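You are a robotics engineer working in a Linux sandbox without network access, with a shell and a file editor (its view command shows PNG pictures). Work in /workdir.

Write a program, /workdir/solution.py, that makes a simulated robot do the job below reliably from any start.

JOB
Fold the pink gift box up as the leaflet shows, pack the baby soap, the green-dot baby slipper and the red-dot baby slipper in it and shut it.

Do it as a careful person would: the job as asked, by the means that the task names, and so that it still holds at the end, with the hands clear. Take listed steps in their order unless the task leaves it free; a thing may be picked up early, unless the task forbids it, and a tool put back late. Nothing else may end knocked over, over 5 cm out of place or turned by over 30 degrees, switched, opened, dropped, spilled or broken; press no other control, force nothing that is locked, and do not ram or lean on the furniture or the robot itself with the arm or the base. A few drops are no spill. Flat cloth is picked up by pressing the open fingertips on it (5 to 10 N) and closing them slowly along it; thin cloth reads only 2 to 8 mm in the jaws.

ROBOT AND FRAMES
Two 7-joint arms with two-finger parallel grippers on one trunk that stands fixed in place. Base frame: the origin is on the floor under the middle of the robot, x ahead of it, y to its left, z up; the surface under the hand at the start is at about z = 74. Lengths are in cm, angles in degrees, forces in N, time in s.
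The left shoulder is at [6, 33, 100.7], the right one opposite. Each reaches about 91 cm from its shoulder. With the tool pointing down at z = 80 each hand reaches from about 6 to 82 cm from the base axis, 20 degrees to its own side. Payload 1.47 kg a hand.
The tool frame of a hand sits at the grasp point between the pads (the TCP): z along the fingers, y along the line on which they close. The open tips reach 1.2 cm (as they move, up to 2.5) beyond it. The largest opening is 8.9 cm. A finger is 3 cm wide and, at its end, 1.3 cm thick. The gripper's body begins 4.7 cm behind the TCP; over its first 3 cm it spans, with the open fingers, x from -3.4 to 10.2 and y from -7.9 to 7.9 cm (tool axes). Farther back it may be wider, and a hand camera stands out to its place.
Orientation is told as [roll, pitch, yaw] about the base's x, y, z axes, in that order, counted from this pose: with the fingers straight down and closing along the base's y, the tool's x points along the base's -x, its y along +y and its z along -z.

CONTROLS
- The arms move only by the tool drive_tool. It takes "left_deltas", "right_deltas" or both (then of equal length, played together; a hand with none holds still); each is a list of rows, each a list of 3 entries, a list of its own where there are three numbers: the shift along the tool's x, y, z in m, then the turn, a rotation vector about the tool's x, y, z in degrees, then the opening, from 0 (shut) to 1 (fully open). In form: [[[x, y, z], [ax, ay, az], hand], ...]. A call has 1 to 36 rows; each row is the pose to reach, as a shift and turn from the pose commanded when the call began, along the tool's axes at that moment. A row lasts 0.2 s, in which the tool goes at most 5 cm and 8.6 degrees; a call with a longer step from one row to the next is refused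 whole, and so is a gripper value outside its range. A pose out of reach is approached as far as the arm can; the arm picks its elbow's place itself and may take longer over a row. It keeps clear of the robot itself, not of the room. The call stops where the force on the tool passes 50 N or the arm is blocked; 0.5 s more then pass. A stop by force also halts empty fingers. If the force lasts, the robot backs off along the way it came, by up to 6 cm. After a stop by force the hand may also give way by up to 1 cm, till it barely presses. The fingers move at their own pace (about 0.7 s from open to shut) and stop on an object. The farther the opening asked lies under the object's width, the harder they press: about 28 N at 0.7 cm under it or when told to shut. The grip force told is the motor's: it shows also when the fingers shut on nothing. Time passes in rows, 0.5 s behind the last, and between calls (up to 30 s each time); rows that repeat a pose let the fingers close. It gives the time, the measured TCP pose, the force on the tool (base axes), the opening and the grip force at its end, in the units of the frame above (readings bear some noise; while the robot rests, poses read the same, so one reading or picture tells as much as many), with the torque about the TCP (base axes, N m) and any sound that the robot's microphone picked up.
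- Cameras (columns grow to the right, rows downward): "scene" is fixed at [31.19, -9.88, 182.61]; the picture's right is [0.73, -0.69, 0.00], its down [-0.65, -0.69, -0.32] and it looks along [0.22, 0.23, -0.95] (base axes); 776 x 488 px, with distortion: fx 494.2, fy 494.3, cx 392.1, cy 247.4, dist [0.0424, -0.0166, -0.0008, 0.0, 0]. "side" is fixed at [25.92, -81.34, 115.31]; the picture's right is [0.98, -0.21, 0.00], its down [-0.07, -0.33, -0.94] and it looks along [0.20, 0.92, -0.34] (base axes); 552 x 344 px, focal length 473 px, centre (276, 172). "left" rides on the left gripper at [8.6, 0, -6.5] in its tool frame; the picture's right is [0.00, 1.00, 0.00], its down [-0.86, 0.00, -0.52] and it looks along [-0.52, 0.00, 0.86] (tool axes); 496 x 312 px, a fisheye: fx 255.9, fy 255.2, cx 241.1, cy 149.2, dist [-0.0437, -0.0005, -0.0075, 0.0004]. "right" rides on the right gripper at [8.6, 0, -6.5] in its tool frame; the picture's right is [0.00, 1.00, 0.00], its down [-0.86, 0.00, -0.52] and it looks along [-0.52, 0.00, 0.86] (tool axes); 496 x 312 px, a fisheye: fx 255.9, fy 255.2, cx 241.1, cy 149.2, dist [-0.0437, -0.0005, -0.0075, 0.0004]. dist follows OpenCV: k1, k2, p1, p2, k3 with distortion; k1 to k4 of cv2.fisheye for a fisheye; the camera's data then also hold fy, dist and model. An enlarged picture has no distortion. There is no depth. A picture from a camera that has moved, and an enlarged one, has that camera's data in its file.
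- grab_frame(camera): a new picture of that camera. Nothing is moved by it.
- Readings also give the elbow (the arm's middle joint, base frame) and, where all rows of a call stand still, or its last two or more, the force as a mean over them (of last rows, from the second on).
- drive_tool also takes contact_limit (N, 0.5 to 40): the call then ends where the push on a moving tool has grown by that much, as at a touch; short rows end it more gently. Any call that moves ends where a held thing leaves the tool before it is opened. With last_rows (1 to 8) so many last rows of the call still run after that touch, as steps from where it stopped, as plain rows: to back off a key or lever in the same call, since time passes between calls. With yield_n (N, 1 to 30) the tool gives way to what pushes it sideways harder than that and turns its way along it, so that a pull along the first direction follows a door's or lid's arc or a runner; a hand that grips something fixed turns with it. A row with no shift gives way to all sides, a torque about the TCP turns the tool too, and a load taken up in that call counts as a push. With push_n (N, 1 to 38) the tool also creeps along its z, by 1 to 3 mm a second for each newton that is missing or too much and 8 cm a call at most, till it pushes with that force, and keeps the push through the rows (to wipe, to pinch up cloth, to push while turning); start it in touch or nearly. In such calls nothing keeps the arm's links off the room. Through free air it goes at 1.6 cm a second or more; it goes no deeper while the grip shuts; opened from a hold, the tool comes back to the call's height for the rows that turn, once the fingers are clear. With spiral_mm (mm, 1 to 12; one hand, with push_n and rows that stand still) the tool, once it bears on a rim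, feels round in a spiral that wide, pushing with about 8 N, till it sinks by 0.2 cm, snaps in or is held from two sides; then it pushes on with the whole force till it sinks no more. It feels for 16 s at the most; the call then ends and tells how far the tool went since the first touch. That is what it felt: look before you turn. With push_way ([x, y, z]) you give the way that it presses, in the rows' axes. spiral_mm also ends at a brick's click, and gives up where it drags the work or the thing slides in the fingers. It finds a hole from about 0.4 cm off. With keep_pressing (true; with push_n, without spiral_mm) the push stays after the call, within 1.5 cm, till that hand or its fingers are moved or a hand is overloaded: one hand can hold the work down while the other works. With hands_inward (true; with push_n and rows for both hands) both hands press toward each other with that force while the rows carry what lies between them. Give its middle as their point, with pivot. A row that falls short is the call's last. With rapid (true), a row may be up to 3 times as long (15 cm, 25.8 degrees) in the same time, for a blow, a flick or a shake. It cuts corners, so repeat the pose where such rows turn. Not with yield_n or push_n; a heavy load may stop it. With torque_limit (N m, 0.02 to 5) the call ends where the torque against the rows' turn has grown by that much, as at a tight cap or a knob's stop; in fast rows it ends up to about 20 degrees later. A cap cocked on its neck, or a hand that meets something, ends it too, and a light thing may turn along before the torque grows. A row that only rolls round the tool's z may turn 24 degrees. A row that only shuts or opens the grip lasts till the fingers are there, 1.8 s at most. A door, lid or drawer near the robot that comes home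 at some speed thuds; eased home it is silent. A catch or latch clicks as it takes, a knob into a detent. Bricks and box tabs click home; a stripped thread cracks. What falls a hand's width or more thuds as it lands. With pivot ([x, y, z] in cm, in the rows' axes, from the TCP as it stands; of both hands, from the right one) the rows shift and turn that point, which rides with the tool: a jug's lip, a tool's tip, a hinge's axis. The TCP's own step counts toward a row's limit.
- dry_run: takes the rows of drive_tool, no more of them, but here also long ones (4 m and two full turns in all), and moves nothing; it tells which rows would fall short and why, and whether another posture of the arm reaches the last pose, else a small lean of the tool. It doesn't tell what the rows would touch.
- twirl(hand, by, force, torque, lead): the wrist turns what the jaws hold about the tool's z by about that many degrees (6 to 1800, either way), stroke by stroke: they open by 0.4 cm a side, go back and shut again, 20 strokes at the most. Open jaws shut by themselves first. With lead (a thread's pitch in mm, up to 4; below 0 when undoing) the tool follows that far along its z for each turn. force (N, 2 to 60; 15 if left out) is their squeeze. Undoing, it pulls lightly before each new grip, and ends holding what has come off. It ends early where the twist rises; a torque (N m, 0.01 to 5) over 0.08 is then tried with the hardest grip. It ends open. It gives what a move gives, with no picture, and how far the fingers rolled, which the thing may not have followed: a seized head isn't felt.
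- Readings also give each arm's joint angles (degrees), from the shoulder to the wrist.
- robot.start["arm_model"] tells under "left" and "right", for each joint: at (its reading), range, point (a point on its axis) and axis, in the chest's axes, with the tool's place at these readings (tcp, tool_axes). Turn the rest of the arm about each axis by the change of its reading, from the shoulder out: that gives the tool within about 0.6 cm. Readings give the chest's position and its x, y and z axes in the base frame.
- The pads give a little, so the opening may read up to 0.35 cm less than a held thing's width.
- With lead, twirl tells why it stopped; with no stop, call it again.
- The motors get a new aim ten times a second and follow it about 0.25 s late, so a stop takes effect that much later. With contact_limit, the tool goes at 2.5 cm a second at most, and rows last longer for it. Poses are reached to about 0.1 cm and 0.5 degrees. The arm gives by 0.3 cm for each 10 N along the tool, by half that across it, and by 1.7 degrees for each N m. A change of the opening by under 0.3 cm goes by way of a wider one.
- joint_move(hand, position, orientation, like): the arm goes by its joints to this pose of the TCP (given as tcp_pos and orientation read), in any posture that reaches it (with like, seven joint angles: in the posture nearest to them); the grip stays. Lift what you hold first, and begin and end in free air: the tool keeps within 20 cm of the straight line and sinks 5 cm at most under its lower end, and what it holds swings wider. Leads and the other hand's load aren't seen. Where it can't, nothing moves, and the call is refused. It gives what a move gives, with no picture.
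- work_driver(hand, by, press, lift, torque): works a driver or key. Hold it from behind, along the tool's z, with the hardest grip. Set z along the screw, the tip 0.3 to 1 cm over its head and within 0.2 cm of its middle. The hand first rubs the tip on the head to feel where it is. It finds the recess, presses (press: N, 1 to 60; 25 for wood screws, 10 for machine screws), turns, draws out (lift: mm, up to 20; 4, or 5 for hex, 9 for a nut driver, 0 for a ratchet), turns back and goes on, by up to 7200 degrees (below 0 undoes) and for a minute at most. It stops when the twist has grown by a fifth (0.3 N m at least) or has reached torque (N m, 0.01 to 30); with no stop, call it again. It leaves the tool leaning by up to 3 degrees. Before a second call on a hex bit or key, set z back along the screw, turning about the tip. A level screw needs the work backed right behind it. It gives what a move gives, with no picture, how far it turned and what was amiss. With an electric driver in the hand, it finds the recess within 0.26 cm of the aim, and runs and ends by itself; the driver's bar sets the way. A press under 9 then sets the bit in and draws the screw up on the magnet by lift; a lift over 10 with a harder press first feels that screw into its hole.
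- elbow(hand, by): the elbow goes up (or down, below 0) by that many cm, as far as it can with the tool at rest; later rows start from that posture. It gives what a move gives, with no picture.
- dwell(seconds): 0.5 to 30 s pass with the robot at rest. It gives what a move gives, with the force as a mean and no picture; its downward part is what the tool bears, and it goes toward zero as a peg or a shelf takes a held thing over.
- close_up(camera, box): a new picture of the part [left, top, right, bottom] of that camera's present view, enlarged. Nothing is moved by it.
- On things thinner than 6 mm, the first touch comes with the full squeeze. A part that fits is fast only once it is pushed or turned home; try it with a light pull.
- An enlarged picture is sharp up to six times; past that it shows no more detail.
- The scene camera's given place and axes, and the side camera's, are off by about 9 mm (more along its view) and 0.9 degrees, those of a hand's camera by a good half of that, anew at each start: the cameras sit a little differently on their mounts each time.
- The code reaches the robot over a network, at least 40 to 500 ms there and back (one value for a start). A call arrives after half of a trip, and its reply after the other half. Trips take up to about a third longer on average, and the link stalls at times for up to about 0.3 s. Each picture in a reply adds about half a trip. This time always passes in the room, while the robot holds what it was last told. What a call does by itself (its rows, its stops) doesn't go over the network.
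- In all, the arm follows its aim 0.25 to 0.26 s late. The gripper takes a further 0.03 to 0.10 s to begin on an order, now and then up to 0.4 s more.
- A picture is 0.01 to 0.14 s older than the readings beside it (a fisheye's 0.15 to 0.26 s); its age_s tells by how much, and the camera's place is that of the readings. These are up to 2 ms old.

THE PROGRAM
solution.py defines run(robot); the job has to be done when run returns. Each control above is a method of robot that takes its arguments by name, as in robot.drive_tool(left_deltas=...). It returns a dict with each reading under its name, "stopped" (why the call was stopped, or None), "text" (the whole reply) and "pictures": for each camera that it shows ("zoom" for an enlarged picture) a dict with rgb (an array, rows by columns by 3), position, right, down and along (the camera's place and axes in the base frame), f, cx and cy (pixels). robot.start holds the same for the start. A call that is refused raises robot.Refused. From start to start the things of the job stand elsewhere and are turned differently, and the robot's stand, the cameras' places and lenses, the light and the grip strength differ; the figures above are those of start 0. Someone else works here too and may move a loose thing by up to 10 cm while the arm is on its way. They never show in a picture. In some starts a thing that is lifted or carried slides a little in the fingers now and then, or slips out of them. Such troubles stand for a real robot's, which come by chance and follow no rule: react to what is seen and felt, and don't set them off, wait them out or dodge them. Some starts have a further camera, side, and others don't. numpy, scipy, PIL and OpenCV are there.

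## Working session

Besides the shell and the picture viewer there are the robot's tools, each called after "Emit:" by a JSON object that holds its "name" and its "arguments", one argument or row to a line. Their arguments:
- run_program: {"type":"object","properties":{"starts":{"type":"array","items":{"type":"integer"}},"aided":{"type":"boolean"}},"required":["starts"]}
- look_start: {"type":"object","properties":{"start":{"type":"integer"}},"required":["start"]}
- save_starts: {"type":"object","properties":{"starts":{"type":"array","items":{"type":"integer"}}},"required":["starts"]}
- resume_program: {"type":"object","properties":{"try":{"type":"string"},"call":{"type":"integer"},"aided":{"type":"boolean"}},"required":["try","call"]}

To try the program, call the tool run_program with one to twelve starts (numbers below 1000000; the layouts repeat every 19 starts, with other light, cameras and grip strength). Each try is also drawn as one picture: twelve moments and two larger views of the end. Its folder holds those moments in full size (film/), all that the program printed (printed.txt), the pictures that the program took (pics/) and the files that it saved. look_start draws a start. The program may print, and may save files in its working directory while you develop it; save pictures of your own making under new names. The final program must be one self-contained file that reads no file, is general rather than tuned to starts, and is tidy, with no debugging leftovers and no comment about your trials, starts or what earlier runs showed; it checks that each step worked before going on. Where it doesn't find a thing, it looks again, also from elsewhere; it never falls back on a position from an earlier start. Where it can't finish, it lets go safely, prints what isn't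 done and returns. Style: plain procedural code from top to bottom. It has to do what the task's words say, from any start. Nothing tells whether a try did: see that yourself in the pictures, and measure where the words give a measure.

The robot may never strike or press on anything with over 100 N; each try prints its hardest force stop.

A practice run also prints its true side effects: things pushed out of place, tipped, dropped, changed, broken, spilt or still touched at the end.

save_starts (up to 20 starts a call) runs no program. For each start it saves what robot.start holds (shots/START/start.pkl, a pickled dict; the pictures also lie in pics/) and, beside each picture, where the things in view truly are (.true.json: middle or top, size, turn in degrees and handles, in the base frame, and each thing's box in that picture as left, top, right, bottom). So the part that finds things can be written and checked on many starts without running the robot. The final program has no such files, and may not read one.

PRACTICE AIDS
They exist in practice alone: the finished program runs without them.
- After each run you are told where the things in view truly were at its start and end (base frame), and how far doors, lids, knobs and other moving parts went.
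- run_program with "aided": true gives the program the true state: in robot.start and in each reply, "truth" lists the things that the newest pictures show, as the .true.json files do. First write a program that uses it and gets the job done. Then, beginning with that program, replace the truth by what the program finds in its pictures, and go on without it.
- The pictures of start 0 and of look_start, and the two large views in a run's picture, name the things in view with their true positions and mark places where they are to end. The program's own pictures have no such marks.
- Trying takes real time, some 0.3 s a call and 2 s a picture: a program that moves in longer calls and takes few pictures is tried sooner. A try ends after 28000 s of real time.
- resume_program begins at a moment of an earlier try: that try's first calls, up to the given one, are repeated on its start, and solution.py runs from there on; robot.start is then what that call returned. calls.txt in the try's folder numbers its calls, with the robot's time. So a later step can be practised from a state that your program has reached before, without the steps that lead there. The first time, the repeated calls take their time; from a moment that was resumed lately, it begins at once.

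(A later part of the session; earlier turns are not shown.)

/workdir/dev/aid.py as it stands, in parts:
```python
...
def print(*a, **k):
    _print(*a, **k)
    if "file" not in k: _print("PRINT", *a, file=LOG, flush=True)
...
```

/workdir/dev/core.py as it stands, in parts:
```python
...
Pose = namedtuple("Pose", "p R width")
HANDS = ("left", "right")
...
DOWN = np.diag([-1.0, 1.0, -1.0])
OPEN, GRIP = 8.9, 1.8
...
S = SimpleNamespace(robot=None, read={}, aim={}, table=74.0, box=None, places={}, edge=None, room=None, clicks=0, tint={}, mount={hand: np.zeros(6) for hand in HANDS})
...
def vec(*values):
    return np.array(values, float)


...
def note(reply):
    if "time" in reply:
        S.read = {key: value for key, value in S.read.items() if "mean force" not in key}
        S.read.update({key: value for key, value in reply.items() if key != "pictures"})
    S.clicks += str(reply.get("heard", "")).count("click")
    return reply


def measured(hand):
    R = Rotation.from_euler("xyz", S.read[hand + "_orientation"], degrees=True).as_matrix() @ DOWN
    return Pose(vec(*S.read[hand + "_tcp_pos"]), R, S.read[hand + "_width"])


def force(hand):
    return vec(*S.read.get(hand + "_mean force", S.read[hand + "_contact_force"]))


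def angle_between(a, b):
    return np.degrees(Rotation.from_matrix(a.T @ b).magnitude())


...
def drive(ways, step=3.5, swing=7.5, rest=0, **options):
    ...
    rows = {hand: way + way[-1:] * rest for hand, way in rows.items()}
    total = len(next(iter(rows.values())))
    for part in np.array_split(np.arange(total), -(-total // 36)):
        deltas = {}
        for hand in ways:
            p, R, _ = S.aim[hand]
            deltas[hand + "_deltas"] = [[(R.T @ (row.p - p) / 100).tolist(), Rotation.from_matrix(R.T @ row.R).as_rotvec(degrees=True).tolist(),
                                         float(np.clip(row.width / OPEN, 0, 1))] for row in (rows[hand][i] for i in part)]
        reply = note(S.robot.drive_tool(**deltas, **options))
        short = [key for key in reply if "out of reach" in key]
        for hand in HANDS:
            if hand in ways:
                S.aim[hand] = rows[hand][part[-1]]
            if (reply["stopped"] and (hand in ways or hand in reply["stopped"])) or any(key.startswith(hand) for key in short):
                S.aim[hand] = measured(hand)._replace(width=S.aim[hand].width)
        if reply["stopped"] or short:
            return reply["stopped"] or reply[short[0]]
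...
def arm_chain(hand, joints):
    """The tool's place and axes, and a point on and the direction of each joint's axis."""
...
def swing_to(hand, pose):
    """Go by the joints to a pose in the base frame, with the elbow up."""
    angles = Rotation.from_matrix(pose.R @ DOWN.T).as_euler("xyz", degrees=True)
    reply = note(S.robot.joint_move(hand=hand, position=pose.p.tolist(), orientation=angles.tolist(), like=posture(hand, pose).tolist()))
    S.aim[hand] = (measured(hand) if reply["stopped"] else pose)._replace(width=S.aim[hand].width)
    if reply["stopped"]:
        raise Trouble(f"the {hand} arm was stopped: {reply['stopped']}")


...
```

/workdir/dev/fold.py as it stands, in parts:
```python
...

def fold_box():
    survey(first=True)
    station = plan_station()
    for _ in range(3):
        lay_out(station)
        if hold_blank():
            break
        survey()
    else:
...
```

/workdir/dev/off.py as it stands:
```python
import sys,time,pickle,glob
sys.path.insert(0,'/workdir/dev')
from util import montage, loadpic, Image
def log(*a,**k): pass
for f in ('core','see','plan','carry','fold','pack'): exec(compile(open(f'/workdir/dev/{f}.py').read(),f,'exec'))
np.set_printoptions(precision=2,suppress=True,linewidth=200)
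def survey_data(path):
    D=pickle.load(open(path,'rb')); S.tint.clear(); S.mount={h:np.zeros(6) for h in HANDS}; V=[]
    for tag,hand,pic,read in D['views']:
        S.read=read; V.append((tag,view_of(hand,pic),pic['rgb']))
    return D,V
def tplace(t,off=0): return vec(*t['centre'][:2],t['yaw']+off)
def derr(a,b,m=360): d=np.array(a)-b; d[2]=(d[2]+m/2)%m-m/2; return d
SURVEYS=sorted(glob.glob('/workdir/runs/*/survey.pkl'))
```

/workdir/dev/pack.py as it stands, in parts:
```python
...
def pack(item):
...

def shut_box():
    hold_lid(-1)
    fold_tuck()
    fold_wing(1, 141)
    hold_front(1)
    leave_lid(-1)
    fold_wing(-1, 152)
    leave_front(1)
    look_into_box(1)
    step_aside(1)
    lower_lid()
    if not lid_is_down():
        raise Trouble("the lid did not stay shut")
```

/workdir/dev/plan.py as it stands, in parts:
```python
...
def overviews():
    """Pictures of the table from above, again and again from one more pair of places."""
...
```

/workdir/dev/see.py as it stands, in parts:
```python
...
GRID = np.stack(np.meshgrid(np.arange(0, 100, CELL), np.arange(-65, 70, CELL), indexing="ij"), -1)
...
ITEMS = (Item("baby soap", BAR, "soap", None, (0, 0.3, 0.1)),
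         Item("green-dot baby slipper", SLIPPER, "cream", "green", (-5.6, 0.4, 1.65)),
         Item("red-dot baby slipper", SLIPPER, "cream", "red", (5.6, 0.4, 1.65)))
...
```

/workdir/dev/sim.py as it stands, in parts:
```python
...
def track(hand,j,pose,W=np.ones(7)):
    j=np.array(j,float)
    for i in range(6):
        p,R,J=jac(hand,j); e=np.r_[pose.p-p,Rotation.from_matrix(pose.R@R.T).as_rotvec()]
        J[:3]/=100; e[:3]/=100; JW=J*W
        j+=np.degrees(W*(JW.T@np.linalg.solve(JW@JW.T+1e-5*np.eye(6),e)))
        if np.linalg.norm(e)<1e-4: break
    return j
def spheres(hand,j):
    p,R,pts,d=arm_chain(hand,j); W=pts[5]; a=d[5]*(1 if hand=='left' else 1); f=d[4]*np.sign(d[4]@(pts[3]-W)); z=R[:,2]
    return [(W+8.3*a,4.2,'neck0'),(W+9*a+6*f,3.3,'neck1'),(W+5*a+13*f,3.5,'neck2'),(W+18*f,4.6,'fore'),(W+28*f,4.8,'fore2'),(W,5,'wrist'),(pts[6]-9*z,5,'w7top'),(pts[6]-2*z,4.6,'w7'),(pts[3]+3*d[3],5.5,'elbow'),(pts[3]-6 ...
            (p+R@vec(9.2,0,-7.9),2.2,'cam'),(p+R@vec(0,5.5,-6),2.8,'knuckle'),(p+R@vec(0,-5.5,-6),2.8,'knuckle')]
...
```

```bash
cd /workdir/dev; cat lay.py t10.py t11.py; cat model.py | cut -c1-1500; ls ../shots | tr '\n' ' '; ls ../runs/*/survey.pkl; ls ../runs/068_start12; cat ../runs/068_start12/log.txt | cut -c1-220 | head -120
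```

```text
from util import *
ims=[]
for i in range(19):
    s=load(i); T=truth(i); pic=s['pictures']['scene']
    res=0.42
    im=ortho(pic,5,105,-65,65,res).copy()
    im=(255*(im/np.percentile(im,99)).clip(0,1)**0.8).astype(np.uint8)
    def uv(x,y): return (int((65-y)/res),int((105-x)/res))
    for n,t in T.items():
        if 'pink gift box ' in n: continue
        if 'centre' in t and 'size' in t:
            c=np.array(t['centre'][:2]); a=np.radians(t.get('yaw',0)); R=np.array([[np.cos(a),-np.sin(a)],[np.sin(a),np.cos(a)]]); h=np.array(t['size'][:2])/2
            P=[uv(*(c+R@(h*k))) for k in ((1,1),(1,-1),(-1,-1),(-1,1))]
            cv2.polylines(im,[np.array(P)],True,(255,0,0) if 'red' in n else (0,200,0) if 'green' in n else (255,255,0),1)
    for x in (25,50,75): cv2.line(im,uv(x,2),uv(x,-2),(0,0,0),1)
    cv2.putText(im,str(i),(3,14),0,0.5,(255,255,0),1); ims.append(im)
    print(i,'side' in s['pictures'],{n[:5]:(round(t['centre'][0]),round(t['centre'][1]),round(t['yaw'])) for n,t in T.items() if 'pink gift box ' not in n and 'centre' in t})
montage(ims,5,'/workdir/v.png')
from off import *
ims=[]
sel=SURVEYS if len(sys.argv)<2 else [p for p in SURVEYS if any(a in p for a in sys.argv[1:])]
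for p in sel:
    D,V=survey_data(p); views=[v for t,v,_ in V if len(t)==1][:6]
    S.box,q=fit(views,BLANK,'pink',tplace(D['truth']['pink gift box']),calibrate=True)
    ok=[find_item(views,it) for it in ITEMS]
    t0=time.time(); map_table(views); st=plan_station(); out=plan_outset(st); way=plan_way(out); t1=time.time()
    needed=np.any([footprint(BLANK,pl) for pl in way]+[footprint(HAND_ROOM,st)],axis=0)
    im=np.dstack([needed*120,(S.room>0)*90+(GRID[...,0]>S.edge)*40,item_cells(ITEMS)*255]).astype(np.uint8)
    im[footprint(BLANK,S.box),0]=200
    msg=''
    for it in ITEMS:
        g=gaps(needed)[item_cells([it])].min()
        if g<1.2:
            hand='left' if S.places[it.name][1]>0 else 'right'
            pk=plan_parking(it,hand,needed); S.places[it.name]=pk; im[item_cells([it])]=(255,255,0)
            msg+=f" {it.name[:5]} {g:.1f}->{np.round(pk,1)} gap {gaps(needed)[item_cells([it])].min():.1f} fix {S.room[item_cells([it])].min():.1f}"
    fix=min(S.room[footprint(BLANK,pl)].min() for pl in way[4:])
    print(p[14:25],all(ok),S.edge,np.round(st[:2],1),np.round(out[:2],1),f"fix {fix:.1f} {S.room[footprint(HAND_ROOM,st)].min():.1f}",msg,round(t1-t0,1))
    for faces,pl,c in ((HAND_ROOM,st,(255,255,255)),(BLANK,out,(0,255,255))):
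        m=footprint(faces,pl); im[m&(gaps(~m)<=0.5)]=c
    for w in way: im[int(w[0]/CELL),int((w[1]+65)/CELL)]=(0,0,0)
    ims.append(cv2.resize(im[::-1,::-1],None,fx=1.4,fy=1.4,interpolation=0))
montage(ims,4,'/workdir/v.png')
from off import *
import util
exec(open('model.py').read())
S.robot=SimpleNamespace(start={'arm_model':S.model}); S.read={'chest position':[0,0,100.7]}
st=pickle.load(open('/workdir/runs/068_start12/states.pkl','rb')); room=st['room']
for x in (25,35,45,55): print(x,'wall',GRID[int(x/CELL),np.nonzero(room[int(x/CELL)]>0)[0].max(),1])
for j in ([-30,18,26,121,-7,50,18],[-23,16,23,134,-1,37,47],[-30,-6,20,160,9,34,13],[-31,10,27,118,-3,61,14],[-30,3,26,100,1,84,13]):
    p,R,pts,d=arm_chain('left',j); print(j,p.round(1),'elbow',pts[3].round(1),d[3].round(2),'wrist',pts[5].round(1),d[5].round(2))
ims=[]
for i in (4,13,42,2):
    s=util.load(i); pic=s['pictures']['scene']; im=cv2.resize(pic['rgb'],None,fx=1,fy=1)
    S.robot.start['arm_model']=s['arm_model']
    for h in HANDS:
        p,R,pts,d=arm_chain(h,s[h+'_joint angles'])
        for k in (1,3,5):
            for t in range(-12,13,2):
                c=util.project(pic,pts[k]+t*d[k]); cv2.circle(im,tuple(c.round().astype(int).tolist()),2,(255,0,0) if t>0 else (0,0,255) if t<0 else (0,160,0),-1)
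        cv2.polylines(im,[util.project(pic,np.array([pts[1],pts[2],pts[3],pts[5],pts[6],p])).round().astype(np.int32)],False,(0,160,0))
    ims.append(im)
montage(ims,2,'/workdir/v.png')
S.model = {'left': {'at': [-57.13, -35.78, 44.88, 130.68, 25.1, 77.57, 156.06], 'range': [[-175.0, 175.0], [-116.0, 118.0], [-175.0, 175.0], [-3.0, 181.0], [-175.0, 175.0], [-95.0, 178.0], [-175.0, 175.0]], 'point': [[6.0, 33.0, 0.0], [6.0, 33.0, 0.0], [-3.3, 18.61, 23.77], [1.45, 19.13, 25.94], [34.74, 30.31, 25.45], [34.74, 30.31, 25.45], [41.7, 33.38, 15.76]], 'axis': [[0.0, 0.0, -1.0], [-0.8399, 0.5427, 0.0], [0.3173, 0.4911, -0.8112], [-0.2845, 0.8653, 0.4126], [-0.8929, -0.3959, 0.2146], [-0.4057, 0.914, -0.0019], [-0.0013, 0.0015, 1.0]], 'slides': [False, False, False, False, False, False, False], 'tcp': [41.72, 33.36, 0.78], 'tool_axes': [[-1.0, 0.0002, -0.0013], [0.0002, 1.0, -0.0015], [0.0013, -0.0015, -1.0]]}, 'right': {'at': [27.84, -1.21, 5.01, 107.51, 0.11, 73.7, -147.21], 'range': [[-175.0, 175.0], [-116.0, 118.0], [-175.0, 175.0], [-3.0, 181.0], [-175.0, 175.0], [-95.0, 178.0], [-175.0, 175.0]], 'point': [[6.0, -33.0, 0.0], [6.0, -33.0, 0.0], [5.45, -33.29, 29.29], [9.86, -30.44, 29.4], [39.31, -11.44, 27.23], [39.31, -11.44, 27.23], [45.7, -7.32, 17.53]], 'axis': [[0.0, 0.0, 1.0], [-0.467, 0.8843, 0.0], [-0.0187, -0.0099, 0.9998], [-0.5424, 0.8401, -0.0018], [0.8067, 0.5201, -0.2806], [-0.5419, 0.8404, 0.0], [0.0001, 0.0, -1.0]], 'slides': [False, False, False, False, False, False, False], 'tcp': [45.7, -7.32, 2.55], 'tool_axes': [[-1.0, -0.0004, -0.0001], [-0.0004, 1.0, 0.0], [0.0001, 0.0, -1.0]]}}
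0 1 10 11 12 13 14 15 16 17 18 2 3 4 40 41 42 43 44 45 46 47 48 49 5 50 51 52 53 54 55 56 57 58 59 6 7 8 9 ../runs/056_start12/survey.pkl
../runs/056_start17/survey.pkl
../runs/056_start2/survey.pkl
../runs/056_start3/survey.pkl
../runs/066_start19/survey.pkl
../runs/066_start22/survey.pkl
../runs/066_start36/survey.pkl
calls.txt
film.png
log.txt
printed.txt
solution.py
states.pkl
views.pkl
> #0 survey
 . #1 drive t=1 L[40.34 22.53 28.81] F[0.6 1. 0.2] w8.9 j[ 24 -24 -6 128 -3 76 -161]
 . #2 drive t=3 R[44.81 -11.65 28.79] F[-0.5 0.9 -0.1] w8.88 j[ 36 -7 -7 113 -1 74 -150]
 . #3 joint t=6 R[50.74 -24.51 37.38] F[0.2 -0.3 0.6] w8.88 j[ 7 -24 1 123 6 56 -14]
 . #4 joint t=10 L[50.73 24.57 37.38] F[0.2 -0.3 -0.1] w8.9 j[ 8 -24 1 124 6 56 -14]
 . #9 joint t=15 R[48.01 -18.47 33.37] F[0.7 -0.5 -0.3] w8.88 j[ 8 -11 -2 113 25 76 -90]
 . #10 joint t=17 L[48.03 18.52 33.34] F[0.2 0.1 0.3] w8.9 j[10 -11 -4 113 25 76 -89]
 . #15 joint t=22 R[46.35 -19.15 31.35] F[0.3 -0.3 0. ] w8.88 j[ 12 10 0 88 11 104 -153]
 . #16 joint t=24 L[46.37 19.17 31.37] F[-0.3 -0.2 -0.2] w8.9 j[ 13 10 -2 88 11 104 -153]
 #20 fit pink = (37.87 -3.17 -62.68) 0.99
 #20 search_item baby = (33.50 28.50 110) 0.69
 #20 fit soap = (33.31 28.64 110.54) 0.79
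 #20 search_item green = (47.50 29.50 -40) 0.91
 #20 fit cream = (47.54 29.56 -45.57) 0.95
 #20 search_item red-d = (35.50 -33.50 -90) 0.87
 #20 fit cream = (35.58 -33.39 -85.85) 0.92
 #20 plan_station = (47.50 4.00 -90)
> #20 lay_out (47.50 4.00 -90)
 #20 plan_outset = (36.50 -1.00 -90)
> #20 park baby 
 #20 plan_parking baby left = (34.00 37.50 120)
> #20 pick left baby  4.50
 . #21 drive t=43 L[-30.36 10.76 15.1 ] F[0.6 0.5 -0.6] w8.9 j[-17 -30 22 152 16 64 14]
 #23 search_item baby = (33.50 28.50 110) 0.72
 #23 fit soap = (33.36 28.63 111.30) 0.81
 . #24 drive t=46 L[-30.33 10.74 15.14] F[-0.7 0.4 0.4] w8.9 j[-17 -30 22 152 16 64 15]
 . #25 drive t=47 L[-30.4 10.87 6.68] F[0.7 -0.1 -0.1] w8.9 j[-18 -17 25 159 16 45 16]
 #27 fit soap = (33.39 28.61 111.48) 0.95
 . #28 drive t=50 L[-30.34 10.63 5.21] F[-1.2 0.1 -0.1] w7.41 j[-18 -16 26 160 16 42 16]
 . #29 drive t=51 L[-30.29 10.69 1.73] F[0.2 -0.8 1.2] w7.41 j[-19 -8 27 161 13 34 18]
 . #30 drive t=54 L[-30.31 10.62 1.21] F[0.2 0.1 0.4] w5.02 j[-19 -8 27 161 13 34 18]
 . #31 drive t=55 L[-30.23 10.51 5.65] F[0. -0.6 -1.1] w5.02 j[-20 -18 28 159 17 45 15]
 #31 pick left baby = 21.48
 . #32 drive t=57 L[-37.89 15.07 5.7 ] F[0. 0. -1.1] w5.02 j[-29 -15 19 158 11 45 11]
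 . #33 drive t=59 L[-37.83 15.01 1.2 ] F[-0.3 -0.2 0.2] w5.02 j[-30 -6 20 160 9 34 13]
  !! #33 stopped stopped in row 2 (left hand): the force on the tool changed by as much as was asked; the commanded pose now lies on the row's line, as far along as the tool got
 . #34 drive t=61 L[-37.68 15.2 9.91] F[-0. 0.4 -0.6] w6.05 j[-28 -22 17 155 11 54 11]
> #34 park green
 #34 plan_parking green left = (54.00 39.50 90)
> #34 pick left green 4.50
 . #35 drive t=63 L[-24.75 23.84 15.08] F[-0.3 0.5 -0.1] w8.86 j[-25 -1 27 128 7 59 42]
 #37 search_item green = (47.50 30.00 -50) 0.85
 #37 fit cream = (47.77 30.03 -44.07) 0.81
 . #38 drive t=67 L[-25.13 24.32 15.08] F[-0.3 -0.5 0.3] w8.86 j[-26 -1 26 128 7 58 43]
 . #39 drive t=68 L[-25.13 24.34 6.65] F[-0.3 0.9 -0.1] w8.86 j[-24 9 25 133 3 44 45]
 #41 fit cream = (47.82 30.02 -44.44) 0.92
 . #42 drive t=70 L[-25.13 24.29 5.13] F[0.6 -0.6 0.8] w7.4 j[-24 10 25 133 2 42 45]
 . #43 drive t=72 L[-25.16 24.33 1.57] F[-0.1 -0.2 -0.2] w7.4 j[-23 16 23 134 -1 37 47]
 . #44 drive t=75 L[-25.12 24.25 1. ] F[-0. 0.1 0.1] w4.81 j[-23 16 23 134 -1 37 47]
 . #45 drive t=76 L[-25.12 24.2 5.42] F[0.4 0.5 -0.6] w4.81 j[-24 9 25 133 3 44 44]
 #45 pick left green = 45.56
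 . #46 drive t=78 L[-28.52 30.46 5.3 ] F[0.1 0.2 0. ] w1.85 j[-30 18 26 121 -7 50 18]
  !! #46 stopped stopped in row 6 (left hand): the arm was blocked (forearm on something outside); the commanded pose is now the measured one
PRINT Trying again, as the left hand was stopped: stopped in row 6 (left hand): the arm was blocked (forearm on something outside); the commanded pose is now the measured one.
 . #47 drive t=80 L[-28.65 30.5 12.44] F[-0.4 0.2 -0.9] w2.85 j[-31 10 27 118 -3 61 14]
 . #48 drive t=81 R[18.09 0.19 31.36] F[-0.3 -0.2 -0.2] w8.88 j[ 12 10 0 88 11 104 -152]
> #48 survey
 . #49 drive t=84 L[-28.49 30.58 28.83] F[0.2 0.7 -0.4] w8.87 j[-30 3 26 100 1 84 13]
 . #50 drive t=85 R[18.09 0.19 31.36] F[-0.1 -0.1 -0. ] w8.88 j[ 12 10 0 88 11 104 -152]
 . #51 joint t=89 R[24.92 1.62 37.36] F[0.4 0.3 -0.5] w8.88 j[ 8 -24 1 124 6 56 -14]
 . #52 joint t=90 L[-18.71 24.16 37.32] F[0.1 -0.2 0.2] w8.87 j[ 9 -24 0 123 6 56 -13]
 #56 fit pink = (37.90 -3.13 -62.68) 1.00
 #56 search_item baby = (34.00 37.50 120) 0.73
 #56 fit soap = (33.37 38.09 120.63) 0.77
 #56 search_item green = (48.50 31.50 -50) 0.73
 #56 fit cream = (48.58 31.86 -54.40) 0.99
 #56 search_item red-d = (35.50 -33.50 -90) 0.78
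 #56 fit cream = (35.57 -33.42 -87.03) 0.89
 #56 plan_outset = (36.50 2.50 -90)
> #56 park green
 #56 plan_parking green left = (54.00 39.50 90)
> #56 pick left green 4.50
 . #57 drive t=104 L[-26.22 25.81 15.27] F[0.7 0.5 0.6] w8.87 j[-2 2 1 124 5 61 32]
 #59 search_item green = (48.50 32.00 -60) 0.85
 #59 fit cream = (48.82 32.22 -53.25) 0.77
 . #60 drive t=108 L[-26.4 26.17 15.13] F[0.1 0.8 0.2] w8.87 j[-2 2 1 124 5 60 32]
 . #61 drive t=109 L[-26.32 26.07 6.62] F[0.5 -0.4 0.3] w8.87 j[-2 11 1 130 6 47 31]
 #63 fit cream = (48.88 32.19 -53.88) 0.89
 . #64 drive t=112 L[-26.31 26.01 5.09] F[-0.5 0.6 0.4] w7.43 j[-2 12 1 130 6 45 31]
 . #65 drive t=113 L[-26.2 26.02 1.61] F[-0.6 -0. -0.1] w7.43 j[-2 17 1 131 7 40 30]
 . #66 drive t=116 L[-26.18 25.94 1.03] F[-0.1 0.1 0.2] w4.82 j[-2 17 1 131 7 40 30]
 . #67 drive t=117 L[-26.28 25.88 5.52] F[0.1 -0.9 0.6] w4.82 j[-2 10 1 130 6 46 31]
 #67 pick left green = 36.12
 . #68 drive t=119 L[-30.53 33.92 5.59] F[-1. -0.2 -0.9] w4.82 j[-8 20 1 115 -2 52 -6]
 . #69 drive t=122 L[-30.5 33.99 1.06] F[-0.6 -0. 0.7] w4.82 j[-8 26 1 116 -2 46 -6]
  !! #69 stopped stopped in row 2 (left hand): the force on the tool changed by as much as was asked; the commanded pose now lies on the row's line, as far along as the tool got
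 . #70 drive t=124 L[-30.49 33.93 9.98] F[0.4 -0. -0.2] w5.76 j[-8 16 1 113 -2 58 -6]
> #70 survey
 . #71 drive t=126 L[-30.38 33.98 28.78] F[0.3 -0.3 -1.2] w8.88 j[-8 8 1 94 -1 86 -7]
 . #72 drive t=128 R[24.95 1.59 37.35] F[-0. 0.3 -0.1] w8.88 j[ 8 -24 1 124 6 56 -14]
 . #73 joint t=129 R[24.95 1.59 37.35] F[-0.4 -0.6 0.1] w8.88 j[ 8 -24 1 124 6 56 -14]
 . #74 joint t=130 L[-18.69 24.05 37.31] F[0.5 0.2 0.8] w8.88 j[ 8 -24 0 123 6 56 -14]
 #78 fit pink = (37.89 -3.16 -62.66) 1.00
 #78 search_item baby = (34.00 37.50 120) 0.71
 #78 fit soap = (33.33 38.10 119.39) 0.77
 #78 search_item green = (53.50 39.50 -90) 0.93
 #78 fit cream = (53.61 39.51 -90.33) 0.95
 #78 search_item red-d = (35.50 -33.50 -90) 0.82
 #78 fit cream = (35.56 -33.43 -86.79) 0.91
 #78 plan_outset = (36.50 2.50 -90)
> #78 slide_blank
 . #79 joint t=145 L[-9.89 7.9 21.71] F[0. -0.4 0.1] w8.88 j[28 -15 3 135 10 54 130]
 . #80 joint t=148 R[9.92 3.09 21.71] F[0. 0.4 -0.9] w8.88 j[17 -5 8 123 12 60 96]
 . #81 drive t=149 L[-9.65 7.71 7.52] F[-0.4 -0. -0.4] w0.01 j[28 -2 5 145 14 31 125] R[9.55 3.02 7.58] F[-0.4 -0.1 0.7] w0.01 j[18 6 9 133 14 39 92]
 #85 fit pink = (37.79 -2.97 -62.89) 0.91
 #85 blank_is_there = True
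 . #86 drive t=154 L[-9.41 7.74 0.69] F[-0.3 -0.1 -0.4] w0.01 j[28 10 6 146 18 18 120]
 . #87 drive t=155 L[-9.39 7.75 0.45] F[-2.1 -1.5 8.3] w0.01 j[28 10 6 146 18 18 120]
 . #88 drive t=157 R[9.75 3.09 0.77] F[0.2 -0.4 0.3] w0.01 j[18 16 9 135 15 28 90]
 . #89 drive t=158 R[9.84 3.06 0.47] F[-0.2 -1.9 5.2] w0.01 j[18 16 9 135 15 28 90]
 . #90 drive t=159 R[9.84 3.07 0.46] F[-0.5 -2.7 10.2] w0.01 j[18 16 9 135 15 28 90]
 . #91 drive t=166 L[-10.15 12.72 0.47] F[2.6 -1.6 9.1] w0.01 j[18 15 7 137 18 27 86] R[4.91 -0.23 0.48] F[4.2 -2.2 13.5] w0.01 j[30 10 6 146 17 17 124]
 . #92 drive t=168 L[-10.69 12.73 10.15] F[0.2 -0.2 -0.2] w0.01 j[18 0 6 135 14 43 90] R[4.69 -0.29 9.76] F[-0.3 0.3 0.8] w0.01 j[29 -4 6 143 13 34 128]
> #92 survey
 . #93 drive t=171 L[-10.68 13.02 28.98] F[0.1 1.1 -0.3] w8.87 j[17 -10 6 116 11 73 96]
 . #94 drive t=174 R[4.88 -0.39 28.71] F[-0.7 0.2 -0.4] w8.89 j[27 -17 6 125 10 66 133]
 . #95 joint t=177 R[25.14 1.72 37.37] F[0.5 0.3 0.4] w8.89 j[10 -24 -1 124 5 56 -13]
 . #96 joint t=180 L[-18.58 24.1 37.35] F[-0.7 -0.5 -0.6] w8.87 j[10 -24 -2 124 5 56 -13]
 #100 fit pink = (37.06 1.10 -83.16) 1.00
 #100 search_item baby = (34.00 37.50 120) 0.73
```

```bash
cd /workdir/dev; python3 lay.py | cut -c1-260; cp ../v.png ../layouts.png
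```

```text
0 True {'pink ': (57, 3, -174), 'baby ': (55, 38, 138), 'green': (42, 34, 129), 'red-d': (40, -27, -101)}
1 True {'pink ': (46, -9, 5), 'baby ': (52, 27, 67), 'green': (26, 22, 121), 'red-d': (37, -32, 85)}
2 True {'pink ': (54, 6, -99), 'baby ': (64, 40, -30), 'green': (51, 42, -12), 'red-d': (59, -25, -81)}
3 True {'pink ': (52, -2, 124), 'baby ': (73, 30, 13), 'green': (55, 38, 163), 'red-d': (52, -25, 83)}
4 True {'pink ': (54, -11, -59), 'baby ': (51, 18, 37), 'green': (62, 37, -42), 'red-d': (40, -32, -1)}
5 True {'pink ': (49, 4, -98), 'baby ': (60, 35, -116), 'green': (40, 33, -158), 'red-d': (38, -26, 93)}
6 True {'pink ': (51, 5, -124), 'baby ': (60, 34, 117), 'green': (39, 40, 168), 'red-d': (47, -21, -81)}
7 True {'pink ': (40, -3, -80), 'baby ': (54, 24, -176), 'green': (44, 38, 172), 'red-d': (26, -25, 19)}
8 True {'pink ': (48, -5, -174), 'baby ': (49, 14, -133), 'green': (49, 33, -64), 'red-d': (32, -34, -93)}
9 True {'pink ': (49, -2, -102), 'baby ': (66, 28, 22), 'green': (45, 39, 13), 'red-d': (37, -29, 81)}
10 True {'pink ': (45, 6, -95), 'baby ': (55, 41, -145), 'green': (39, 36, -107), 'red-d': (49, -23, -85)}
11 True {'pink ': (43, 9, -98), 'baby ': (55, 37, 115), 'green': (35, 43, 17), 'red-d': (40, -25, -81)}
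12 True {'pink ': (38, -3, -63), 'baby ': (34, 28, -159), 'green': (48, 30, -46), 'red-d': (35, -34, -86)}
13 True {'pink ': (41, 0, -99), 'baby ': (59, 18, 39), 'green': (30, 30, 163), 'red-d': (45, -31, 127)}
14 True {'pink ': (39, -2, -71), 'baby ': (56, 32, 170), 'green': (44, 35, 72), 'red-d': (40, -30, -112)}
15 True {'pink ': (53, -2, -142), 'baby ': (63, 23, 124), 'green': (46, 32, 139), 'red-d': (42, -31, -82)}
16 True {'pink ': (46, -2, -111), 'baby ': (50, 42, 5), 'green': (33, 21, -153), 'red-d': (48, -31, -62)}
17 True {'pink ': (32, 5, -106), 'baby ': (47, 48, 76), 'green': (51, 33, -53), 'red-d': (41, -23, 56)}
18 True {'pink ': (42, 12, -77), 'baby ': (60, 36, -25), 'green': (47, 40, -163), 'red-d': (41, -24, -109)}
```

View /workdir/layouts.png

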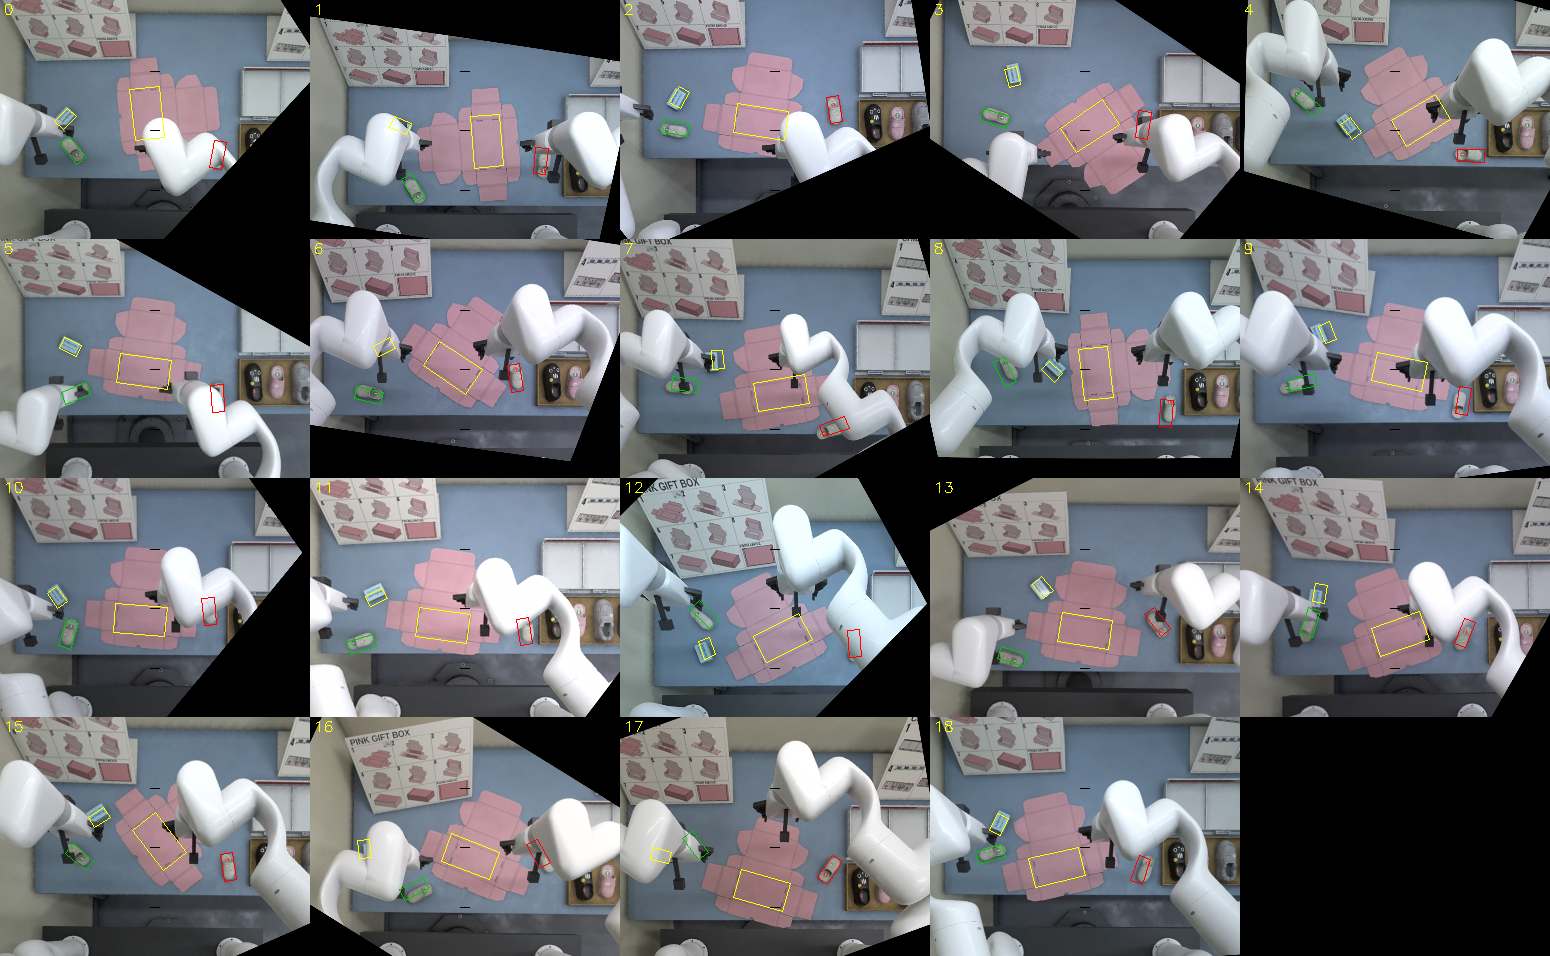

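View /workdir/runs/068_start12/film.png

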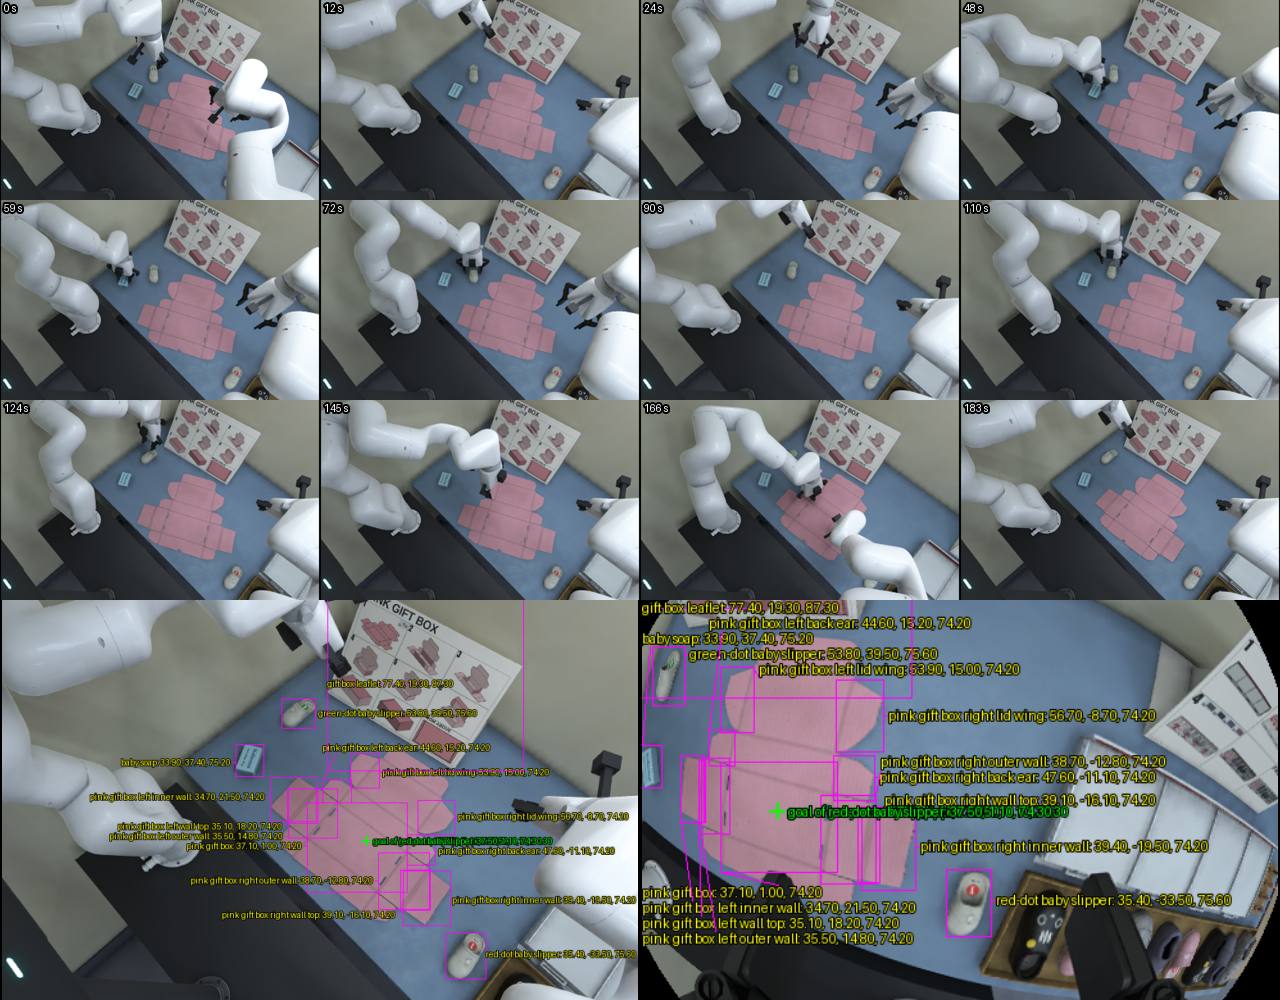

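```bash
cd /workdir/dev; cat > fake.py <<'E'
# kinematic stand-in robot: follows the program's calls, logs clearances
from sim import *
import inspect, collections
LIM=np.array(S.model['left']['range'])
def segdist(a,b):
    return min((np.linalg.norm(c1-c2)-r1-r2,n1+'/'+n2) for c1,r1,n1 in a for c2,r2,n2 in b)
class Fake:
    class Refused(Exception): pass
    def __init__(s):
        s.start={'arm_model':S.model}; s.j={'left':vec(24,-24,-6,128,-3,76,-161),'right':vec(36,-7,-7,113,-1,74,-150)}; s.w={h:OPEN for h in HANDS}; s.t=0; s.rec=[]; s.n=0
        S.read={'chest position':[0,0,100.7]}
        s.cmd={h:Pose(*arm_chain(h,s.j[h])[:2],OPEN) for h in HANDS}
    def reply(s):
        r={'time':s.t,'stopped':None,'chest position':[0,0,100.7]}
        for h in HANDS:
            p,R=arm_chain(h,s.j[h])[:2]
            r.update({h+'_tcp_pos':p,h+'_orientation':Rotation.from_matrix(R@DOWN.T).as_euler('xyz',degrees=True),h+'_width':s.w[h],h+'_contact_force':(0,0,0),h+'_joint angles':s.j[h].copy()})
        return r
    def tag(s):
        names=[f.function for f in inspect.stack(0)]
        names=[n for n in names if n not in ('tag','record','drive_tool','joint_move','drive','go','move','work','<module>','note','<listcomp>','<dictcomp>','<genexpr>','job','main','run','fold_box','shut_box')]
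        return '<'.join(names[:3])
    def record(s,tag,hands): s.rec.append((tag,s.n,hands,{h:s.j[h].copy() for h in HANDS},dict(S.places),S.box))
    def drive_tool(s,left_deltas=None,right_deltas=None,**k):
        s.n+=1; rows={h:d for h,d in (('left',left_deltas),('right',right_deltas)) if d}; tag=s.tag(); base=dict(s.cmd)
        for i in range(len(next(iter(rows.values())))):
            for h,d in rows.items():
                sh,rv,w=d[i]; p,R,_=base[h]; new=Pose(p+R@np.array(sh)*100,R@Rotation.from_rotvec(rv,degrees=True).as_matrix(),w*OPEN)
                assert np.linalg.norm(new.p-s.cmd[h].p)<5.01 and angle_between(new.R,s.cmd[h].R)<8.61
                s.cmd[h]=new; s.j[h]=track(h,s.j[h],new); s.w[h]=w*OPEN
            s.t+=0.2; s.record(tag,tuple(rows))
        s.t+=1
        return s.reply()
    def joint_move(s,hand,position,orientation,like):
        s.n+=1; tag=s.tag()+'*'; new=Pose(vec(*position),Rotation.from_euler('xyz',orientation,degrees=True).as_matrix()@DOWN,s.w[hand]); a=s.j[hand]; b=track(hand,like,new)
        if np.linalg.norm(arm_chain(hand,b)[0]-new.p)>0.5: print('  UNREACH',tag,new.p)
        for u in np.linspace(0,1,12)[1:]: s.j[hand]=a+(b-a)*u; s.record(tag,(hand,))
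        s.cmd[hand]=new; s.t+=3
        return s.reply()
    def dwell(s,seconds): s.t+=seconds; return s.reply()
def install(G):
    S.robot=Fake(); note(S.robot.reply()); S.aim=dict(S.robot.cmd); S.clicks=0
    def bear_down(hand,newtons,first,until=None): S.clicks+=2
    def look(hand): return None
    G.update(holds_card=lambda h:True,holds_item=lambda h:S.aim[h].width==GRIP,bears_on_card=lambda h,s:True,bear_down=bear_down,look=look,
             box_force=lambda h:vec(10 if h=='right' else -10,-20,0),fit=lambda v,f,c,place,*a,**k:(tuple(place),1.0),find_item=lambda v,i:True,lies_in_box=lambda v,i:True)
def report(rec,keys=('left','arms','lim','j6'),by=lambda r:r[0]):
    out=collections.OrderedDict()
    for r in rec:
        tag,n,hands,j,places,box=r; sp={h:spheres(h,j[h]) for h in HANDS}
        o=out.setdefault(by(r),dict(left=(0,''),arms=(99,''),lim=(99,''),j6=(999,''),low=(99,'')))
        if 'left' in hands: o['left']=max(o['left'],max((c[1]+rad,nm) for c,rad,nm in sp['left']))
        o['arms']=min(o['arms'],segdist(sp['left'],sp['right']))
        for h in hands:
            m=np.minimum(j[h]-LIM[:,0],LIM[:,1]-j[h]); o['lim']=min(o['lim'],(m.min(),h[0]+str(m.argmin()+1))); o['j6']=min(o['j6'],(j[h][5],h[0]))
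            o['low']=min(o['low'],min((c[2]-rad-74,h[0]+nm) for c,rad,nm in sp[h][:10]))
    return out
def show(out,cond=lambda o:True):
    for k,o in out.items():
        if cond(o): print(f"{k[:46]:46s}",' '.join(f"{a}={v[0]:.1f}:{v[1]}" for a,v in o.items()))
E
cat > t12.py <<'E'
from fake import *
import off
G=vars(off); install(G)
src=open('fold.py').read()
station=(float(sys.argv[1]),float(sys.argv[2]),-90)
S.room=np.full(GRID.shape[:2],20,np.float32); S.box=(38,station[1],-90)
S.places={ITEMS[0].name:(55,station[1]+33,0),ITEMS[1].name:(40,station[1]+33,90),ITEMS[2].name:(45,station[1]-33,90)}
def survey(first=False):
    for v,_ in zip(overviews(),range(2)): pass
    next(iter([0]))
G.update(survey=lambda first=False:[0 for _ in zip(range(3),overviews())],plan_station=lambda:station,lay_out=lambda s:None)
_d=S.robot.reply
def reply():
    r=_d()
    for h in HANDS: r[h+'_width']=max(r[h+'_width'],0.9)
    return r
S.robot.reply=reply
off.fold_box()
for it in ITEMS: off.pack(it)
off.shut_box()
print('time',S.robot.t,'calls',S.robot.n)
show(report(S.robot.rec),lambda o:o['left'][0]>station[1]+38 or o['arms'][0]<5 or o['lim'][0]<15 or o['j6'][0]<25 or o['low'][0]<6)
E
time python3 t12.py 47.5 4
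```

```text
Traceback (most recent call last):
  File "/workdir/dev/t12.py", line 3, in <module>
    G=vars(off); install(G)
                 ~~~~~~~^^^
  File "/workdir/dev/fake.py", line 42, in install
    S.robot=Fake(); note(S.robot.reply()); S.aim=dict(S.robot.cmd); S.clicks=0
            ~~~~^^
  File "/workdir/dev/fake.py", line 12, in __init__
    s.cmd={h:Pose(*arm_chain(h,s.j[h])[:2],OPEN) for h in HANDS}
                   ~~~~~~~~~^^^^^^^^^^
  File "core", line 177, in arm_chain
AttributeError: 'NoneType' object has no attribute 'start'

real	0m2.106s
user	0m1.197s
sys	0m0.353s
```

```bash
cd /workdir/dev; sed -i "s/        S.read={'chest position':\[0,0,100.7\]}$/        S.read={'chest position':[0,0,100.7]}; S.robot=s/" fake.py; time python3 t12.py 47.5 4
```

```text
time 675.0000000000084 calls 242
rise<overviews<<lambda>                        left=44.7:elbow arms=18.6:knuckle/knuckle lim=14.0:l7 j6=74.0:r low=42.1:rw7
swing_to<overviews<<lambda>*                   left=44.6:elbow arms=20.4:knuckle/knuckle lim=22.5:r7 j6=56.3:l low=43.0:lw7
lift_walls                                     left=43.2:neck1 arms=4.6:w7top/knuckle lim=20.4:r7 j6=22.5:r low=12.8:lw7
prise_front<lift_walls                         left=0.0: arms=10.2:knuckle/knuckle lim=19.9:r7 j6=21.6:r low=13.7:rw7
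crease_walls                                   left=42.9:neck1 arms=20.6:wrist/w7top lim=36.3:r7 j6=33.6:r low=16.7:rw7
crease<crease_walls                            left=0.0: arms=9.9:wrist/w7top lim=14.6:r7 j6=31.4:r low=9.9:rw7
hold_front                                     left=42.4:neck1 arms=8.3:knuckle/knuckle lim=38.0:l4 j6=25.9:l low=17.8:lw7
                                               left=42.3:neck1 arms=24.0:wrist/neck0 lim=36.2:l4 j6=28.9:l low=14.1:lw7
step_aside                                     left=44.1:neck0 arms=15.4:knuckle/knuckle lim=18.2:r7 j6=45.0:r low=27.3:lw7
swing_to<step_aside*                           left=44.1:neck0 arms=24.5:knuckle/w7 lim=38.1:r7 j6=45.7:r low=30.1:lw7
crease<fold_ears                               left=44.3:w7top arms=9.8:knuckle/knuckle lim=24.7:l4 j6=11.8:r low=9.7:rw7
step_aside<fold_ears                           left=47.6:neck0 arms=23.5:knuckle/w7 lim=38.4:r4 j6=42.8:r low=20.8:rw7
swing_to<step_aside<fold_ears*                 left=47.3:neck0 arms=24.5:knuckle/w7 lim=44.3:r4 j6=52.8:r low=29.4:lw7
step_aside<leave_front                         left=44.1:neck0 arms=13.9:knuckle/w7 lim=42.4:l4 j6=48.0:r low=30.1:lw7
swing_to<step_aside<leave_front*               left=44.1:neck0 arms=24.5:knuckle/w7 lim=45.2:l4 j6=52.8:r low=31.2:lw7
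raise_side                                     left=44.4:elbow arms=8.9:knuckle/w7 lim=20.2:l4 j6=1.5:r low=13.2:lw7
step_aside<raise_side                          left=44.1:neck0 arms=21.0:knuckle/w7 lim=23.5:l4 j6=21.5:r low=29.6:lw7
swing_to<step_aside<raise_side*                left=44.1:neck0 arms=21.0:w7/knuckle lim=25.4:l4 j6=24.4:r low=29.7:rw7
hold_lid                                       left=48.7:neck0 arms=16.8:knuckle/w7 lim=49.4:l4 j6=53.4:r low=21.7:lw7
roll_side                                      left=44.8:elbow arms=14.3:knuckle/knuckle lim=20.0:l4 j6=-1.1:l low=15.0:rw7
press<roll_side                                left=39.6:elbow arms=14.4:knuckle/knuckle lim=30.6:l4 j6=14.4:l low=20.6:rw7
step_aside<roll_side                           left=45.7:elbow arms=21.5:knuckle/knuckle lim=25.6:l4 j6=27.7:l low=29.1:rw7
swing_to<step_aside<roll_side*                 left=45.1:elbow arms=26.6:knuckle/knuckle lim=27.4:l4 j6=32.7:l low=30.6:rw7
leave_lid                                      left=51.4:neck0 arms=16.8:knuckle/w7 lim=54.1:r4 j6=53.6:r low=22.0:lw7
step_aside<leave_lid                           left=51.4:neck0 arms=24.5:knuckle/w7 lim=43.7:r4 j6=52.8:r low=24.8:lw7
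swing_to<step_aside<leave_lid*                 left=50.9:neck0 arms=24.5:knuckle/w7 lim=44.0:r4 j6=52.8:r low=25.2:rw7
glide<round_lid<pack                           left=49.6:neck0 arms=34.1:cam/knuckle lim=25.6:l4 j6=38.1:l low=24.6:lw7
glide<pick<pack                                left=50.2:neck0 arms=36.1:cam/knuckle lim=29.7:l4 j6=47.9:l low=28.6:lw7
pick<pack                                      left=49.8:neck0 arms=33.5:elbow2/neck1 lim=33.5:l4 j6=35.9:l low=15.6:lw7
glide<put_in<pack                              left=43.2:elbow arms=13.8:knuckle/knuckle lim=26.4:l4 j6=35.9:l low=24.6:lw7
step_aside<pack                                left=44.1:neck0 arms=15.4:knuckle/knuckle lim=10.6:l7 j6=44.9:l low=30.4:lw7
swing_to<step_aside<pack*                      left=44.1:neck0 arms=31.1:knuckle/cam lim=30.3:l7 j6=45.8:r low=30.5:rw7
crease<fold_tuck                               left=0.0: arms=10.0:knuckle/knuckle lim=50.9:r4 j6=21.2:r low=29.2:rw7
crease<fold_wing                               left=50.8:neck0 arms=12.3:knuckle/knuckle lim=36.6:l4 j6=30.6:r low=16.4:lw7
step_aside<fold_wing                           left=51.9:w7top arms=24.5:knuckle/w7 lim=33.2:r4 j6=52.8:r low=20.1:lw7
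swing_to<step_aside<fold_wing*                 left=50.9:w7top arms=24.5:knuckle/w7 lim=34.4:r4 j6=52.8:r low=24.1:lw7
lower_lid                                      left=0.0: arms=17.5:knuckle/w7 lim=0.2:r7 j6=26.9:r low=19.1:rw7
real	0m18.673s
user	0m18.323s
sys	0m0.143s
```

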